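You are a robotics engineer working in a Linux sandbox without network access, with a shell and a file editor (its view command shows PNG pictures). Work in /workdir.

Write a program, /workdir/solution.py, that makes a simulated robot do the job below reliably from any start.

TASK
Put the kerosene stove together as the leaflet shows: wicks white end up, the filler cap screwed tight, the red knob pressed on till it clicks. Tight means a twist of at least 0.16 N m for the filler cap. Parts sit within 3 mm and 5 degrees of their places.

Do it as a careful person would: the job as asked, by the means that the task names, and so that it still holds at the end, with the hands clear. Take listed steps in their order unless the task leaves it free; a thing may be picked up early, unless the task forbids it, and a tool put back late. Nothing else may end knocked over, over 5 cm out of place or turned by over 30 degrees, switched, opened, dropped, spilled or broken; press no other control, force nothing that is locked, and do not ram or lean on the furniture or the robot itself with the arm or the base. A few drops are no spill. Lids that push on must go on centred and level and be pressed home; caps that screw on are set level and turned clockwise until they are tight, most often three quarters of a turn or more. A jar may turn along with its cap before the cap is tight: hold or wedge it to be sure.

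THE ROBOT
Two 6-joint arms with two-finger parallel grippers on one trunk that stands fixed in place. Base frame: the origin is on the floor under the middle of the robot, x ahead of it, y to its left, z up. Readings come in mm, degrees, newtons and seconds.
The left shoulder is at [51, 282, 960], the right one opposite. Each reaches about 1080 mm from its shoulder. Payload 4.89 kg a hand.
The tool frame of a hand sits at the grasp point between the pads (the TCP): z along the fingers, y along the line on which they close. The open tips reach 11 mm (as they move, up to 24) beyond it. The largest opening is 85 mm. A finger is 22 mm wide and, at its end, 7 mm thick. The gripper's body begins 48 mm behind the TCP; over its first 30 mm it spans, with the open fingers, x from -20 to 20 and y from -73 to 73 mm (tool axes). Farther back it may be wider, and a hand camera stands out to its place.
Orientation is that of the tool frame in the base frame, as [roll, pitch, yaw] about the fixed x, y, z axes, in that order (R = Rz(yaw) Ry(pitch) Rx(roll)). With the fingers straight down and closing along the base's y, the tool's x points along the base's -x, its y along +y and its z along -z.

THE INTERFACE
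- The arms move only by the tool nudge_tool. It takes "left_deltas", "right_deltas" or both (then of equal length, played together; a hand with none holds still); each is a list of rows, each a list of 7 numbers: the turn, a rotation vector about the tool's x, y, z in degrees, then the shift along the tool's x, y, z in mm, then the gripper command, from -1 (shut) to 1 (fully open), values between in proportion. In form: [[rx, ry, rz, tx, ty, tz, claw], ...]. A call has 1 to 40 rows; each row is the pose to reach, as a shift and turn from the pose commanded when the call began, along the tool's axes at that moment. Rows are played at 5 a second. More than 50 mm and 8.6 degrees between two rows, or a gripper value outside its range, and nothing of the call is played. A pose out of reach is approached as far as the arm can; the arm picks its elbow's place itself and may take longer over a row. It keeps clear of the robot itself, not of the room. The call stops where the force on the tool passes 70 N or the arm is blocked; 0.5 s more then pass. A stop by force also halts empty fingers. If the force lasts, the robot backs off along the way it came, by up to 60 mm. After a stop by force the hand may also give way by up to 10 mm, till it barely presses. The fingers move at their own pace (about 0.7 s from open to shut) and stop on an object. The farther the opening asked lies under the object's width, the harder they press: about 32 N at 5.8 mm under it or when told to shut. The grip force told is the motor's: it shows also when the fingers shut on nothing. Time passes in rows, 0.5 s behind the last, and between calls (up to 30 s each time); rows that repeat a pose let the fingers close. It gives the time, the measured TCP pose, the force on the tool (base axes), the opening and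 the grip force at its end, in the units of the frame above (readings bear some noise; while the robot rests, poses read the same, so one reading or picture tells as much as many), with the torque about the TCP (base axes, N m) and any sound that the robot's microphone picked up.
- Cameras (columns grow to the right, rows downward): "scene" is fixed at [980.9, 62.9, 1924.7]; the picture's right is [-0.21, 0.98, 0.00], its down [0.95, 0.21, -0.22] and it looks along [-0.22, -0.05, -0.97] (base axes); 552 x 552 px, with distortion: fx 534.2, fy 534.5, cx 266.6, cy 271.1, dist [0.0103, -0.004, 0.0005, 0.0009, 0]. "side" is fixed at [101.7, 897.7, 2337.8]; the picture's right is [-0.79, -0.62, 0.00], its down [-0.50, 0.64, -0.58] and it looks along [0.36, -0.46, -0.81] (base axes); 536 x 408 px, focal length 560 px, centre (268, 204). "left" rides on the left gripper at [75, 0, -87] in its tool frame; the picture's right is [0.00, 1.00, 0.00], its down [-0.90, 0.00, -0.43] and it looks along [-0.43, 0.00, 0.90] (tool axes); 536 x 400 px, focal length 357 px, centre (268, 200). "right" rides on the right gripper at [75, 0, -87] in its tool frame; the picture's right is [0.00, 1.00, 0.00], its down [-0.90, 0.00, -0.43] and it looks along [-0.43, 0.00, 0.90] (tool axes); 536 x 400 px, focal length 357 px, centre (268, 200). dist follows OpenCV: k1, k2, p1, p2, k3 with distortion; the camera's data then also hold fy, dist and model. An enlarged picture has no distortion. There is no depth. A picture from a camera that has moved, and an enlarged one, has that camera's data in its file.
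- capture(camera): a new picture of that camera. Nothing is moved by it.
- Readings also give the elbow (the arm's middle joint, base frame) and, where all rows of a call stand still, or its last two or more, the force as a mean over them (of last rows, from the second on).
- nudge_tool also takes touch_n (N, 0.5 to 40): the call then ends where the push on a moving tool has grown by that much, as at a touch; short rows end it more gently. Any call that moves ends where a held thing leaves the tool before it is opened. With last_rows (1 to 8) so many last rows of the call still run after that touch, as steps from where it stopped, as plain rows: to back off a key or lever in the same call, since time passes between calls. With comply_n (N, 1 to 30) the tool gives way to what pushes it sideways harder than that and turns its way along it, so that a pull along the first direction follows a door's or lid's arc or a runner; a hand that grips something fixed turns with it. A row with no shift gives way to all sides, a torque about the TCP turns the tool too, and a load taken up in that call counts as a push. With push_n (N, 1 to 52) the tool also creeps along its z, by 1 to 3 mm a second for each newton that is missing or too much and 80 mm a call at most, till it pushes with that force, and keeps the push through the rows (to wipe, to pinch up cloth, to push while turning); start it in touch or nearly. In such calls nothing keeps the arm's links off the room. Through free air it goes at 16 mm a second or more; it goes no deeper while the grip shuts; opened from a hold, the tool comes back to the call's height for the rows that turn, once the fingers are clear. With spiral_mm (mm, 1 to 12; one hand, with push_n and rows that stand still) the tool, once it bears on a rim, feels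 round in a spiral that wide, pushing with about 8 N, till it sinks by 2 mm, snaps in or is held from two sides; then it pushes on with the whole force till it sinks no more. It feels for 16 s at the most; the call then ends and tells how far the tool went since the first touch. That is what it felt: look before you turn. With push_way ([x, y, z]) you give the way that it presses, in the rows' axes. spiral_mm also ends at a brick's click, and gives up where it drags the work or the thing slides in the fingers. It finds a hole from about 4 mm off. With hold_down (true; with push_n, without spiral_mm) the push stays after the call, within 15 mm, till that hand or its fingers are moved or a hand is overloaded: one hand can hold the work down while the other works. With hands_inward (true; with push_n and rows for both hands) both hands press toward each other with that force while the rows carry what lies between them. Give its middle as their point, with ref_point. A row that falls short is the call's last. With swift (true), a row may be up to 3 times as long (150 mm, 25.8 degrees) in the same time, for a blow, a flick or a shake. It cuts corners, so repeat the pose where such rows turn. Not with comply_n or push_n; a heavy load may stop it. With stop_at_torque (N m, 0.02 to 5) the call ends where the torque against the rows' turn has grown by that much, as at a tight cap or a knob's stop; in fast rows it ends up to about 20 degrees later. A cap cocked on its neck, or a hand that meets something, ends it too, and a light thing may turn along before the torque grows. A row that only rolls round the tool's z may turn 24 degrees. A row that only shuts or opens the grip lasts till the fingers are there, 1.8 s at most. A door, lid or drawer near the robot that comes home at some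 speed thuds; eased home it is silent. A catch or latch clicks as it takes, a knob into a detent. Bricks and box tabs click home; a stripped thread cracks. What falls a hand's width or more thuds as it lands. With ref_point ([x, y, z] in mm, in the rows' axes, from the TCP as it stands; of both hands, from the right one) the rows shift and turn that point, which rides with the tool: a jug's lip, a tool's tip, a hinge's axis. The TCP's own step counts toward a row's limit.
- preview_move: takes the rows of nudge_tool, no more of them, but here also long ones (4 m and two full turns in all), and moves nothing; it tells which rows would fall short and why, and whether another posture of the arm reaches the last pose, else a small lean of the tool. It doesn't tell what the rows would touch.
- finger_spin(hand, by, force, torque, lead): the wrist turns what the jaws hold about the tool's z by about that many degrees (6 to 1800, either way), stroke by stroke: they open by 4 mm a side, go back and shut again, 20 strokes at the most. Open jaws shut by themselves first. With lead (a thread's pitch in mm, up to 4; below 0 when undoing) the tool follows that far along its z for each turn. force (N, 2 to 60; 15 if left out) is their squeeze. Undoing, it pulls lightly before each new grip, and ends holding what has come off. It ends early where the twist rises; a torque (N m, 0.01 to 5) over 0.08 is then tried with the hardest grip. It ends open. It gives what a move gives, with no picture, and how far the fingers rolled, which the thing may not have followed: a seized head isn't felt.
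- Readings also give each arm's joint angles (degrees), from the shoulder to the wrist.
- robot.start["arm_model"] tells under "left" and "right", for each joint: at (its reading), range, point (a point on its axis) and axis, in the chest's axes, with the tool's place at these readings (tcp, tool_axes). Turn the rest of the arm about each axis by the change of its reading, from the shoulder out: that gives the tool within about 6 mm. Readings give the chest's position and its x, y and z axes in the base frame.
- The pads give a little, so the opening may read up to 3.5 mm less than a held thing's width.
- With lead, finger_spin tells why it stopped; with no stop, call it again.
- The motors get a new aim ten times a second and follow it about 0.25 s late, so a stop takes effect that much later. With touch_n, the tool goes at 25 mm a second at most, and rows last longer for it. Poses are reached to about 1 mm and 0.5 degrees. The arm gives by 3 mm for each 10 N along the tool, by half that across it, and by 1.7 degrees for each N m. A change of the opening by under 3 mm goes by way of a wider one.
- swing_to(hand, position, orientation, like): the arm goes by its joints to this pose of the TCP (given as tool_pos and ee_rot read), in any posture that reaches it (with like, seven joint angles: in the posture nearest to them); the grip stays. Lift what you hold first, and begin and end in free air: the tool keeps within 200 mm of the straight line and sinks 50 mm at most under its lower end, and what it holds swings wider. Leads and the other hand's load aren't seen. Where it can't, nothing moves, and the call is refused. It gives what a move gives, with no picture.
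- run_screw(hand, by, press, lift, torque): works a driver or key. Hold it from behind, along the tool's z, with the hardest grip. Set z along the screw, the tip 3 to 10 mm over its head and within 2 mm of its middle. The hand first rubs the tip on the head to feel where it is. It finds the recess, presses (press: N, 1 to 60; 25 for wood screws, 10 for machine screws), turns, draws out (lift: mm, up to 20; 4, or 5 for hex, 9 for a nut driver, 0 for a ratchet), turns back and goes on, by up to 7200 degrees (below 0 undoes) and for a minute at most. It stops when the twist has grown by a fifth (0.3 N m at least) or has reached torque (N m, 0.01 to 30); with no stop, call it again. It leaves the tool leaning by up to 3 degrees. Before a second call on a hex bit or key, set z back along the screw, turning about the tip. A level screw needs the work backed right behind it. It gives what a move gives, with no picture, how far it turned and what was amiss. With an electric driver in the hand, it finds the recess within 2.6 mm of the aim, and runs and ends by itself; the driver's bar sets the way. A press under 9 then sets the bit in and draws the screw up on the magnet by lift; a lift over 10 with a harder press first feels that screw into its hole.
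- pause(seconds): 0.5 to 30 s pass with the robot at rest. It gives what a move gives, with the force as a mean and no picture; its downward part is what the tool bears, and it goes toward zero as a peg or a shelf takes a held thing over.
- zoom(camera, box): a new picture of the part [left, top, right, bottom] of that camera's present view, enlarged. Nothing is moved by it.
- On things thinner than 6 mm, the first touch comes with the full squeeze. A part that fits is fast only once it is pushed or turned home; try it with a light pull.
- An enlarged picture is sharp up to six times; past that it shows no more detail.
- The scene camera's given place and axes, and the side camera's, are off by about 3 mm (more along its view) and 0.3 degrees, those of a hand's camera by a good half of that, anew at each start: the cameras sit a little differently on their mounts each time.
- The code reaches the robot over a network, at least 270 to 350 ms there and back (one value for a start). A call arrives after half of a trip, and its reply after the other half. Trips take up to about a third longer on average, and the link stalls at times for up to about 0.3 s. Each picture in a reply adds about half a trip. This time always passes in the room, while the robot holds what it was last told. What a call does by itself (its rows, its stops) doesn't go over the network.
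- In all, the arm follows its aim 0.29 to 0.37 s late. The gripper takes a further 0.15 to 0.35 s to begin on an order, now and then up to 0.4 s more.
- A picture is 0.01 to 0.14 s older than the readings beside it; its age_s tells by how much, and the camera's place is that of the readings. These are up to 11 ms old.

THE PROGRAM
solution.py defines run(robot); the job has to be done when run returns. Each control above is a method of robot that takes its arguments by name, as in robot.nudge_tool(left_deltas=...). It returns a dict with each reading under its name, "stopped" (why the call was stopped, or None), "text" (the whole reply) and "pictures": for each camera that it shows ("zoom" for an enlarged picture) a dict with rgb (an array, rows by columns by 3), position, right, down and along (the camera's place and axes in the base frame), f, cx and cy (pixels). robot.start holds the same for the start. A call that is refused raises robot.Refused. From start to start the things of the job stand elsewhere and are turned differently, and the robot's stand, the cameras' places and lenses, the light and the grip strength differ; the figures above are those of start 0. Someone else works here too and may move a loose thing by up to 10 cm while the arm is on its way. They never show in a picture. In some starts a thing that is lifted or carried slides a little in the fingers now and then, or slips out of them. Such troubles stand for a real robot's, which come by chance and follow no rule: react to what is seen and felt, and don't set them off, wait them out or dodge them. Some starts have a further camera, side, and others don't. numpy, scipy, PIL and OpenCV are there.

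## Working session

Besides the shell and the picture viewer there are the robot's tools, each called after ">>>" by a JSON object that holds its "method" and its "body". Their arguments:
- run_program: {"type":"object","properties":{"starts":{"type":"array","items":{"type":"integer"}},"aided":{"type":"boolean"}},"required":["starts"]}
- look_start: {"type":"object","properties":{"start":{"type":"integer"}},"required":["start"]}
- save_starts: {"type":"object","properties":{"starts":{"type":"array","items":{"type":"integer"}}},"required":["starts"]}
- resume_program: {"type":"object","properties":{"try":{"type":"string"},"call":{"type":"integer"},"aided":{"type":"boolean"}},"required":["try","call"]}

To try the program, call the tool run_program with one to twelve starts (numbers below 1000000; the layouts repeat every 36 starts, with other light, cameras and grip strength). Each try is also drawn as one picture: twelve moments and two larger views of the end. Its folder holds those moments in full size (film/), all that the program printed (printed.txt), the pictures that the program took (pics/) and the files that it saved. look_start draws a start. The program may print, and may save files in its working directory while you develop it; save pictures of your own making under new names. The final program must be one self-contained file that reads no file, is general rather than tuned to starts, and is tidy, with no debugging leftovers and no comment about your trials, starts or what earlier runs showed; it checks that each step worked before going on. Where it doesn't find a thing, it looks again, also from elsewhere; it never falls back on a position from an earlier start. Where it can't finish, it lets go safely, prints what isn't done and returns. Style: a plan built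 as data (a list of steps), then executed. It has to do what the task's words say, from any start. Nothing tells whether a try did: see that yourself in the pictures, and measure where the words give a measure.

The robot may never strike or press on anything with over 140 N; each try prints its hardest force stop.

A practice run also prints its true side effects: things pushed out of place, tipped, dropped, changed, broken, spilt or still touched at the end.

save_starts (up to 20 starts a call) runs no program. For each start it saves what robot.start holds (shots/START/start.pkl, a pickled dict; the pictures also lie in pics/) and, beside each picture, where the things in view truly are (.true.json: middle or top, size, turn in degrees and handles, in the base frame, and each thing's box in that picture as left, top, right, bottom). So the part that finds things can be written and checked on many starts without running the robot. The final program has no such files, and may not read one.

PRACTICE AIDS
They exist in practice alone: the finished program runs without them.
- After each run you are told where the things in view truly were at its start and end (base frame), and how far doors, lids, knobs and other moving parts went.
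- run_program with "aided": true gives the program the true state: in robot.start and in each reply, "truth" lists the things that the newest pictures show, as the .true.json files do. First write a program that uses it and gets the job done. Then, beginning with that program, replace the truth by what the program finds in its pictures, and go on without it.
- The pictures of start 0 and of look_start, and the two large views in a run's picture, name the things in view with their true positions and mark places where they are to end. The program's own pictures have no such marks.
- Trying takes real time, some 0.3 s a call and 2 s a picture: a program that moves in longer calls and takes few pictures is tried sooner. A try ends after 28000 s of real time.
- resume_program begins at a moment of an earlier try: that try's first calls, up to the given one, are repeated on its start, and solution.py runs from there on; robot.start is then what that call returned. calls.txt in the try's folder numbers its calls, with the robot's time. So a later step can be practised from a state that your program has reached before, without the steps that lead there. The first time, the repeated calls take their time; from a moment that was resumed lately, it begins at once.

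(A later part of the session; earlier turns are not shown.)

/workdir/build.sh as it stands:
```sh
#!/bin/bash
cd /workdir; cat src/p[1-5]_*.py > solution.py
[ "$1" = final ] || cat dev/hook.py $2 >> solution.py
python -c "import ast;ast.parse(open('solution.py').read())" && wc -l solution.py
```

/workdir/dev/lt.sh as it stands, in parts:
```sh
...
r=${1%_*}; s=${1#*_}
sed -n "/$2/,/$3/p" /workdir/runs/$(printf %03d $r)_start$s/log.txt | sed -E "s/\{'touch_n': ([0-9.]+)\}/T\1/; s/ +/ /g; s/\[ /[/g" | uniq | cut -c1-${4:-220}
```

>>> {"method": "run_program", "body": {"starts": [0,3,6,9,12,15,18,21]}}

```text
start 0: the program ran to its end; ended at 1312 s after 539 calls; force stops 0; side effects: none; picture: runs/043_start0/film.png
truly, at the start (base frame, mm): stove tank middle [841.0, 45.0, 794.0], turned -93.0 degrees; wick middle [658.0, -181.0, 766.0], turned -93.0 degrees; wick middle [657.0, -217.0, 766.0], turned -93.0 degrees; wick middle [655.0, -253.0, 766.0], turned -93.0 degrees; wick middle [653.0, -288.0, 766.0], turned -93.0 degrees; wick middle [696.0, -182.0, 766.0], turned -93.0 degrees; wick middle [695.0, -218.0, 766.0], turned -93.0 degrees; wick middle [693.0, -254.0, 766.0], turned -93.0 degrees; wick middle [691.0, -290.0, 766.0], turned -93.0 degrees; inner chimney middle [788.0, -356.0, 777.0], turned 46.0 degrees; outer chimney middle [955.0, -352.0, 787.0], turned -153.0 degrees; heat shield middle [948.0, -183.0, 795.0], turned -88.0 degrees; flame spreader middle [784.0, -260.0, 753.0], turned -93.0 degrees; stove post middle [674.0, 434.0, 818.0], turned -93.0 degrees; stove post middle [672.0, 388.0, 818.0], turned -93.0 degrees; stove post middle [670.0, 342.0, 818.0], turned -93.0 degrees
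truly, at the end (base frame, mm): stove tank middle [812.0, 8.0, 794.0], turned -93.0 degrees; wick middle [775.0, -5.0, 846.0], turned -124.0 degrees; wick middle [795.0, -27.0, 846.0], turned -61.0 degrees; wick middle [824.0, -29.0, 846.0], turned -125.0 degrees; wick middle [848.0, 21.0, 846.0], turned -84.0 degrees; wick middle [828.0, 43.0, 846.0], turned -72.0 degrees; inner chimney middle [811.0, 8.0, 877.0], turned 73.0 degrees; outer chimney middle [811.0, 9.0, 872.0], turned -126.0 degrees; heat shield middle [811.0, 8.0, 870.0], turned -61.0 degrees; flame spreader middle [811.0, 9.0, 920.0], turned -76.0 degrees; stove post middle [743.0, 84.0, 888.0], turned -122.0 degrees; stove post middle [887.0, 76.0, 888.0], turned -113.0 degrees; stove post middle [880.0, -68.0, 888.0], turned -123.0 degrees; stove post middle [736.0, -61.0, 888.0], turned -113.0 degrees; pan support middle [812.0, 8.0, 961.0], turned -93.0 degrees; wick knob middle [711.0, 13.0, 831.0], turned 22.0 degrees
steps 24 failed 0

start 3: the program ran to its end; ended at 2188 s after 769 calls; force stops 0; side effects: none; picture: runs/043_start3/film.png
truly, at the start (base frame, mm): stove tank middle [865.0, -25.0, 794.0], turned 113.0 degrees; wick middle [688.0, -288.0, 766.0], turned -92.0 degrees; wick middle [686.0, -324.0, 766.0], turned -92.0 degrees; wick middle [685.0, -360.0, 766.0], turned -92.0 degrees; wick middle [684.0, -396.0, 766.0], turned -92.0 degrees; wick middle [726.0, -289.0, 766.0], turned -92.0 degrees; wick middle [724.0, -325.0, 766.0], turned -92.0 degrees; wick middle [723.0, -361.0, 766.0], turned -92.0 degrees; wick middle [722.0, -397.0, 766.0], turned -92.0 degrees; inner chimney middle [816.0, -592.0, 777.0], turned 171.0 degrees;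 outer chimney middle [937.0, -519.0, 787.0], turned 56.0 degrees; heat shield middle [962.0, -333.0, 795.0], turned -18.0 degrees; flame spreader middle [807.0, -312.0, 753.0], turned -85.0 degrees; stove post middle [699.0, 358.0, 818.0], turned -98.0 degrees; stove post middle [692.0, 313.0, 818.0], turned -98.0 degrees; stove post middle [686.0, 267.0, 818.0], turned -98.0 degrees
truly, at the end (base frame, mm): stove tank middle [811.0, -9.0, 794.0], turned 114.0 degrees; wick middle [838.0, 19.0, 846.0], turned -67.0 degrees; wick middle [810.0, 31.0, 846.0], turned -86.0 degrees; wick middle [783.0, 19.0, 846.0], turned -14.0 degrees; wick middle [772.0, -10.0, 846.0], turned -34.0 degrees; wick middle [784.0, -37.0, 846.0], turned -126.0 degrees; wick middle [812.0, -47.0, 846.0], turned -77.0 degrees; wick middle [850.0, -8.0, 846.0], turned -153.0 degrees; wick middle [840.0, -35.0, 846.0], turned -49.0 degrees; inner chimney middle [811.0, -8.0, 877.0], turned -146.0 degrees; outer chimney middle [811.0, -8.0, 872.0], turned 89.0 degrees; heat shield middle [811.0, -9.0, 870.0], turned 6.0 degrees; flame spreader middle [811.0, -7.0, 920.0], turned -55.0 degrees; stove post middle [774.0, -103.0, 888.0], turned -126.0 degrees; stove post middle [756.0, 183.0, 746.0], turned 19.0 degrees; stove post middle [716.0, 28.0, 888.0], turned -137.0 degrees
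FAILED put post 4 in
steps 23 failed 1

start 6: the program ran to its end; ended at 2399 s after 890 calls; force stops 0; side effects: none; picture: runs/043_start6/film.png
truly, at the start (base frame, mm): stove tank middle [908.0, 39.0, 794.0], turned -91.0 degrees; wick middle [702.0, -187.0, 766.0], turned -85.0 degrees; wick middle [705.0, -223.0, 766.0], turned -85.0 degrees; wick middle [708.0, -259.0, 766.0], turned -85.0 degrees; wick middle [711.0, -295.0, 766.0], turned -85.0 degrees; wick middle [740.0, -184.0, 766.0], turned -85.0 degrees; wick middle [743.0, -220.0, 766.0], turned -85.0 degrees; wick middle [746.0, -256.0, 766.0], turned -85.0 degrees; wick middle [749.0, -292.0, 766.0], turned -85.0 degrees; inner chimney middle [883.0, -417.0, 777.0], turned 173.0 degrees; outer chimney middle [1028.0, -386.0, 787.0], turned 176.0 degrees; heat shield middle [960.0, -182.0, 795.0], turned -90.0 degrees; flame spreader middle [834.0, -199.0, 753.0], turned -104.0 degrees; stove post middle [746.0, 468.0, 818.0], turned -103.0 degrees; stove post middle [736.0, 423.0, 818.0], turned -103.0 degrees; stove post middle [726.0, 378.0, 818.0], turned -103.0 degrees
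truly, at the end (base frame, mm): stove tank middle [816.0, 9.0, 794.0], turned -90.0 degrees; wick middle [780.0, -6.0, 846.0], turned -123.0 degrees; wick middle [801.0, -27.0, 846.0], turned -99.0 degrees; wick middle [830.0, -28.0, 846.0], turned -161.0 degrees; wick middle [852.0, 23.0, 846.0], turned -41.0 degrees; wick middle [830.0, 45.0, 846.0], turned -69.0 degrees; inner chimney middle [816.0, 9.0, 877.0], turned -158.0 degrees; outer chimney middle [816.0, 8.0, 872.0], turned -155.0 degrees; heat shield middle [815.0, 9.0, 870.0], turned -81.0 degrees; flame spreader middle [816.0, 10.0, 920.0], turned -86.0 degrees; stove post middle [888.0, 81.0, 888.0], turned -125.0 degrees; stove post middle [807.0, 227.0, 746.0], turned -148.0 degrees; stove post middle [888.0, -64.0, 888.0], turned -129.0 degrees; stove post middle [744.0, -64.0, 888.0], turned -131.0 degrees; pan support middle [817.0, 9.0, 961.0], turned -90.0 degrees; filler cap middle [815.0, 110.0, 826.0], turned -28.0 degrees
FAILED put post 4 in
steps 23 failed 1

start 9: the program ran to its end; ended at 2607 s after 1041 calls; force stops 0; side effects: none; picture: runs/043_start9/film.png
truly, at the start (base frame, mm): stove tank middle [854.0, 89.0, 794.0], turned -91.0 degrees; wick middle [719.0, -79.0, 766.0], turned -104.0 degrees; wick middle [710.0, -114.0, 766.0], turned -104.0 degrees; wick middle [701.0, -149.0, 766.0], turned -104.0 degrees; wick middle [692.0, -184.0, 766.0], turned -104.0 degrees; wick middle [756.0, -89.0, 766.0], turned -104.0 degrees; wick middle [747.0, -123.0, 766.0], turned -104.0 degrees; wick middle [738.0, -158.0, 766.0], turned -104.0 degrees; wick middle [729.0, -193.0, 766.0], turned -104.0 degrees; inner chimney middle [652.0, -294.0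, 777.0], turned 28.0 degrees; outer chimney middle [833.0, -417.0, 787.0], turned -68.0 degrees; heat shield middle [941.0, -171.0, 795.0], turned -77.0 degrees; flame spreader middle [774.0, -278.0, 753.0], turned -114.0 degrees; stove post middle [675.0, 462.0, 818.0], turned -88.0 degrees; stove post middle [676.0, 416.0, 818.0], turned -88.0 degrees; stove post middle [678.0, 370.0, 818.0], turned -88.0 degrees
truly, at the end (base frame, mm): stove tank middle [753.0, 105.0, 794.0], turned -89.0 degrees; wick middle [716.0, 120.0, 846.0], turned 97.0 degrees; wick middle [737.0, 141.0, 846.0], turned 142.0 degrees; wick middle [717.0, 90.0, 846.0], turned -110.0 degrees; wick middle [738.0, 69.0, 846.0], turned -120.0 degrees; wick middle [768.0, 69.0, 846.0], turned -123.0 degrees; wick middle [789.0, 91.0, 846.0], turned -109.0 degrees; wick middle [789.0, 121.0, 846.0], turned -80.0 degrees; wick middle [767.0, 142.0, 846.0], turned -119.0 degrees; inner chimney middle [628.0, -380.0, 768.0], turned -14.0 degrees; outer chimney middle [833.0, -417.0, 787.0], turned -68.0 degrees; heat shield middle [941.0, -171.0, 795.0], turned -77.0 degrees; flame spreader middle [766.0, -287.0, 754.0], turned -105.0 degrees; stove post middle [675.0, 462.0, 818.0], turned -88.0 degrees; stove post middle [676.0, 416.0, 818.0], turned -88.0 degrees; stove post middle [678.0, 370.0, 818.0], turned -88.0 degrees
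FAILED set the inner chimney on
FAILED set the flame spreader on
steps 14 failed 2

start 12: the program ran to its end; ended at 2345 s after 846 calls; force stops 0; side effects: none; picture: runs/043_start12/film.png
truly, at the start (base frame, mm): stove tank middle [880.0, 42.0, 794.0], turned -87.0 degrees; wick middle [671.0, -151.0, 766.0], turned -79.0 degrees; wick middle [678.0, -186.0, 766.0], turned -79.0 degrees; wick middle [685.0, -222.0, 766.0], turned -79.0 degrees; wick middle [691.0, -257.0, 766.0], turned -79.0 degrees; wick middle [708.0, -144.0, 766.0], turned -79.0 degrees; wick middle [715.0, -179.0, 766.0], turned -79.0 degrees; wick middle [722.0, -214.0, 766.0], turned -79.0 degrees; wick middle [729.0, -250.0, 766.0], turned -79.0 degrees; inner chimney middle [780.0, -467.0, 777.0], turned 101.0 degrees; outer chimney middle [996.0, -366.0, 787.0], turned 79.0 degrees; heat shield middle [910.0, -182.0, 795.0], turned -90.0 degrees; flame spreader middle [811.0, -347.0, 753.0], turned -171.0 degrees; stove post middle [675.0, 470.0, 818.0], turned -93.0 degrees; stove post middle [672.0, 424.0, 818.0], turned -93.0 degrees; stove post middle [670.0, 379.0, 818.0], turned -93.0 degrees
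truly, at the end (base frame, mm): stove tank middle [803.0, 27.0, 794.0], turned -87.0 degrees; wick middle [768.0, 10.0, 846.0], turned -67.0 degrees; wick middle [790.0, -10.0, 846.0], turned -56.0 degrees; wick middle [839.0, 43.0, 846.0], turned 13.0 degrees; wick middle [745.0, -156.0, 744.0], turned -8.0 degrees; wick middle [817.0, 64.0, 846.0], turned -86.0 degrees; inner chimney middle [803.0, 27.0, 877.0], turned 133.0 degrees; outer chimney middle [803.0, 27.0, 872.0], turned 111.0 degrees; heat shield middle [804.0, 27.0, 870.0], turned -69.0 degrees; flame spreader middle [803.0, 27.0, 920.0], turned -135.0 degrees; stove post middle [728.0, 95.0, 888.0], turned -126.0 degrees; stove post middle [872.0, 102.0, 888.0], turned -127.0 degrees; stove post middle [879.0, -42.0, 888.0], turned -117.0 degrees; stove post middle [735.0, -49.0, 888.0], turned -173.0 degrees; pan support middle [804.0, 27.0, 961.0], turned -177.0 degrees; filler cap middle [798.0, 127.0, 826.0], turned 159.0 degrees
FAILED put wick 8 in
steps 23 failed 1

start 15: the program ran to its end; ended at 2407 s after 905 calls; force stops 0; side effects: none; picture: runs/043_start15/film.png
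truly, at the start (base frame, mm): stove tank middle [864.0, 49.0, 794.0], turned -178.0 degrees; wick middle [659.0, -128.0, 766.0], turned -95.0 degrees; wick middle [655.0, -164.0, 766.0], turned -95.0 degrees; wick middle [652.0, -200.0, 766.0], turned -95.0 degrees; wick middle [649.0, -236.0, 766.0], turned -95.0 degrees; wick middle [696.0, -132.0, 766.0], turned -95.0 degrees; wick middle [693.0, -168.0, 766.0], turned -95.0 degrees; wick middle [690.0, -204.0, 766.0], turned -95.0 degrees; wick middle [686.0, -239.0, 766.0], turned -95.0 degrees; inner chimney middle [792.0, -171.0, 777.0], turned -72.0 degrees; outer chimney middle [1128.0, -305.0, 787.0], turned 146.0 degrees; heat shield middle [960.0, -179.0, 795.0], turned -91.0 degrees; flame spreader middle [782.0, -332.0, 753.0], turned -71.0 degrees; stove post middle [688.0, 504.0, 818.0], turned -93.0 degrees; stove post middle [685.0, 458.0, 818.0], turned -93.0 degrees; stove post middle [683.0, 412.0, 818.0], turned -93.0 degrees
truly, at the end (base frame, mm): stove tank middle [759.0, 46.0, 794.0], turned -131.0 degrees; wick middle [721.0, 58.0, 846.0], turned -111.0 degrees; wick middle [652.0, -204.0, 766.0], turned -172.0 degrees; wick middle [796.0, 33.0, 846.0], turned -122.0 degrees; wick middle [793.0, 63.0, 846.0], turned -71.0 degrees; inner chimney middle [758.0, 46.0, 877.0], turned -45.0 degrees; outer chimney middle [759.0, 46.0, 872.0], turned -140.0 degrees; heat shield middle [759.0, 46.0, 870.0], turned -51.0 degrees; flame spreader middle [758.0, 47.0, 920.0], turned -74.0 degrees; stove post middle [751.0, 148.0, 888.0], turned -120.0 degrees; stove post middle [860.0, 53.0, 888.0], turned -118.0 degrees; stove post middle [766.0, -56.0, 888.0], turned -124.0 degrees; stove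 post middle [657.0, 38.0, 888.0], turned -124.0 degrees; pan support middle [759.0, 46.0, 961.0], turned 139.0 degrees; filler cap middle [825.0, 122.0, 826.0], turned -100.0 degrees; wick knob middle [682.0, 112.0, 831.0], turned -152.0 degrees
FAILED put wick 2 in
steps 23 failed 1

start 18: the program ran to its end; ended at 2660 s after 1039 calls; force stops 0; side effects: none; picture: runs/043_start18/film.png
truly, at the start (base frame, mm): stove tank middle [934.0, -67.0, 794.0], turned -86.0 degrees; wick middle [742.0, -251.0, 766.0], turned -98.0 degrees; wick middle [737.0, -287.0, 766.0], turned -98.0 degrees; wick middle [732.0, -322.0, 766.0], turned -98.0 degrees; wick middle [727.0, -358.0, 766.0], turned -98.0 degrees; wick middle [779.0, -256.0, 766.0], turned -98.0 degrees; wick middle [775.0, -292.0, 766.0], turned -98.0 degrees; wick middle [770.0, -327.0, 766.0], turned -98.0 degrees; wick middle [765.0, -363.0, 766.0], turned -98.0 degrees; inner chimney middle [772.0, -530.0, 777.0], turned -22.0 degrees; outer chimney middle [965.0, -478.0, 787.0], turned -17.0 degrees; heat shield middle [993.0, -310.0, 795.0], turned 83.0 degrees; flame spreader middle [734.0, -79.0, 753.0], turned -68.0 degrees; stove post middle [713.0, 348.0, 818.0], turned -89.0 degrees; stove post middle [715.0, 302.0, 818.0], turned -89.0 degrees; stove post middle [716.0, 256.0, 818.0], turned -89.0 degrees
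truly, at the end (base frame, mm): stove tank middle [919.0, -20.0, 794.0], turned -37.0 degrees; wick middle [698.0, -195.0, 744.0], turned 78.0 degrees; wick middle [910.0, -58.0, 846.0], turned -37.0 degrees; wick middle [939.0, -53.0, 846.0], turned -35.0 degrees; wick middle [957.0, -30.0, 846.0], turned -47.0 degrees; wick middle [881.0, -10.0, 846.0], turned 47.0 degrees; wick middle [953.0, 0.0, 846.0], turned -67.0 degrees; wick middle [929.0, 18.0, 846.0], turned -166.0 degrees; wick middle [900.0, 14.0, 846.0], turned -77.0 degrees; inner chimney middle [919.0, -20.0, 877.0], turned 8.0 degrees; outer chimney middle [919.0, -20.0, 872.0], turned 16.0 degrees; heat shield middle [919.0, -20.0, 870.0], turned 105.0 degrees; flame spreader middle [920.0, -19.0, 920.0], turned -75.0 degrees; stove post middle [818.0, -34.0, 888.0], turned -117.0 degrees; stove post middle [905.0, 81.0, 888.0], turned -107.0 degrees; stove post middle [1021.0, -6.0, 888.0], turned -97.0 degrees
FAILED put wick 8 in
steps 23 failed 1

start 21: the program ran to its end; ended at 1760 s after 731 calls; force stops 0; side effects: none; picture: runs/043_start21/film.png
truly, at the start (base frame, mm): stove tank middle [864.0, 44.0, 794.0], turned -100.0 degrees; wick middle [690.0, -225.0, 766.0], turned -99.0 degrees; wick middle [685.0, -260.0, 766.0], turned -99.0 degrees; wick middle [679.0, -296.0, 766.0], turned -99.0 degrees; wick middle [673.0, -331.0, 766.0], turned -99.0 degrees; wick middle [728.0, -231.0, 766.0], turned -99.0 degrees; wick middle [722.0, -266.0, 766.0], turned -99.0 degrees; wick middle [716.0, -302.0, 766.0], turned -99.0 degrees; wick middle [711.0, -337.0, 766.0], turned -99.0 degrees; inner chimney middle [899.0, -478.0, 777.0], turned 71.0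 degrees; outer chimney middle [1075.0, -448.0, 787.0], turned -124.0 degrees; heat shield middle [879.0, -262.0, 795.0], turned -122.0 degrees; flame spreader middle [646.0, -113.0, 753.0], turned -71.0 degrees; stove post middle [670.0, 427.0, 818.0], turned -94.0 degrees; stove post middle [667.0, 381.0, 818.0], turned -94.0 degrees; stove post middle [663.0, 335.0, 818.0], turned -94.0 degrees
truly, at the end (base frame, mm): stove tank middle [834.0, -1.0, 794.0], turned -99.0 degrees; wick middle [797.0, -10.0, 846.0], turned -119.0 degrees; wick middle [814.0, -35.0, 846.0], turned -169.0 degrees; wick middle [825.0, 37.0, 846.0], turned -134.0 degrees; wick middle [844.0, -39.0, 846.0], turned -39.0 degrees; wick middle [801.0, 19.0, 846.0], turned -148.0 degrees; wick middle [868.0, -21.0, 846.0], turned -120.0 degrees; wick middle [872.0, 8.0, 846.0], turned -89.0 degrees; wick middle [854.0, 32.0, 846.0], turned -86.0 degrees; inner chimney middle [834.0, -1.0, 877.0], turned 90.0 degrees; outer chimney middle [834.0, -2.0, 872.0], turned -83.0 degrees; heat shield middle [834.0, -1.0, 870.0], turned -112.0 degrees; flame spreader middle [833.0, -1.0, 920.0], turned -70.0 degrees; stove post middle [774.0, 81.0, 888.0], turned -128.0 degrees; stove post middle [916.0, 60.0, 888.0], turned -136.0 degrees; stove post middle [895.0, -83.0, 888.0], turned -162.0 degrees
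steps 24 failed 0
```

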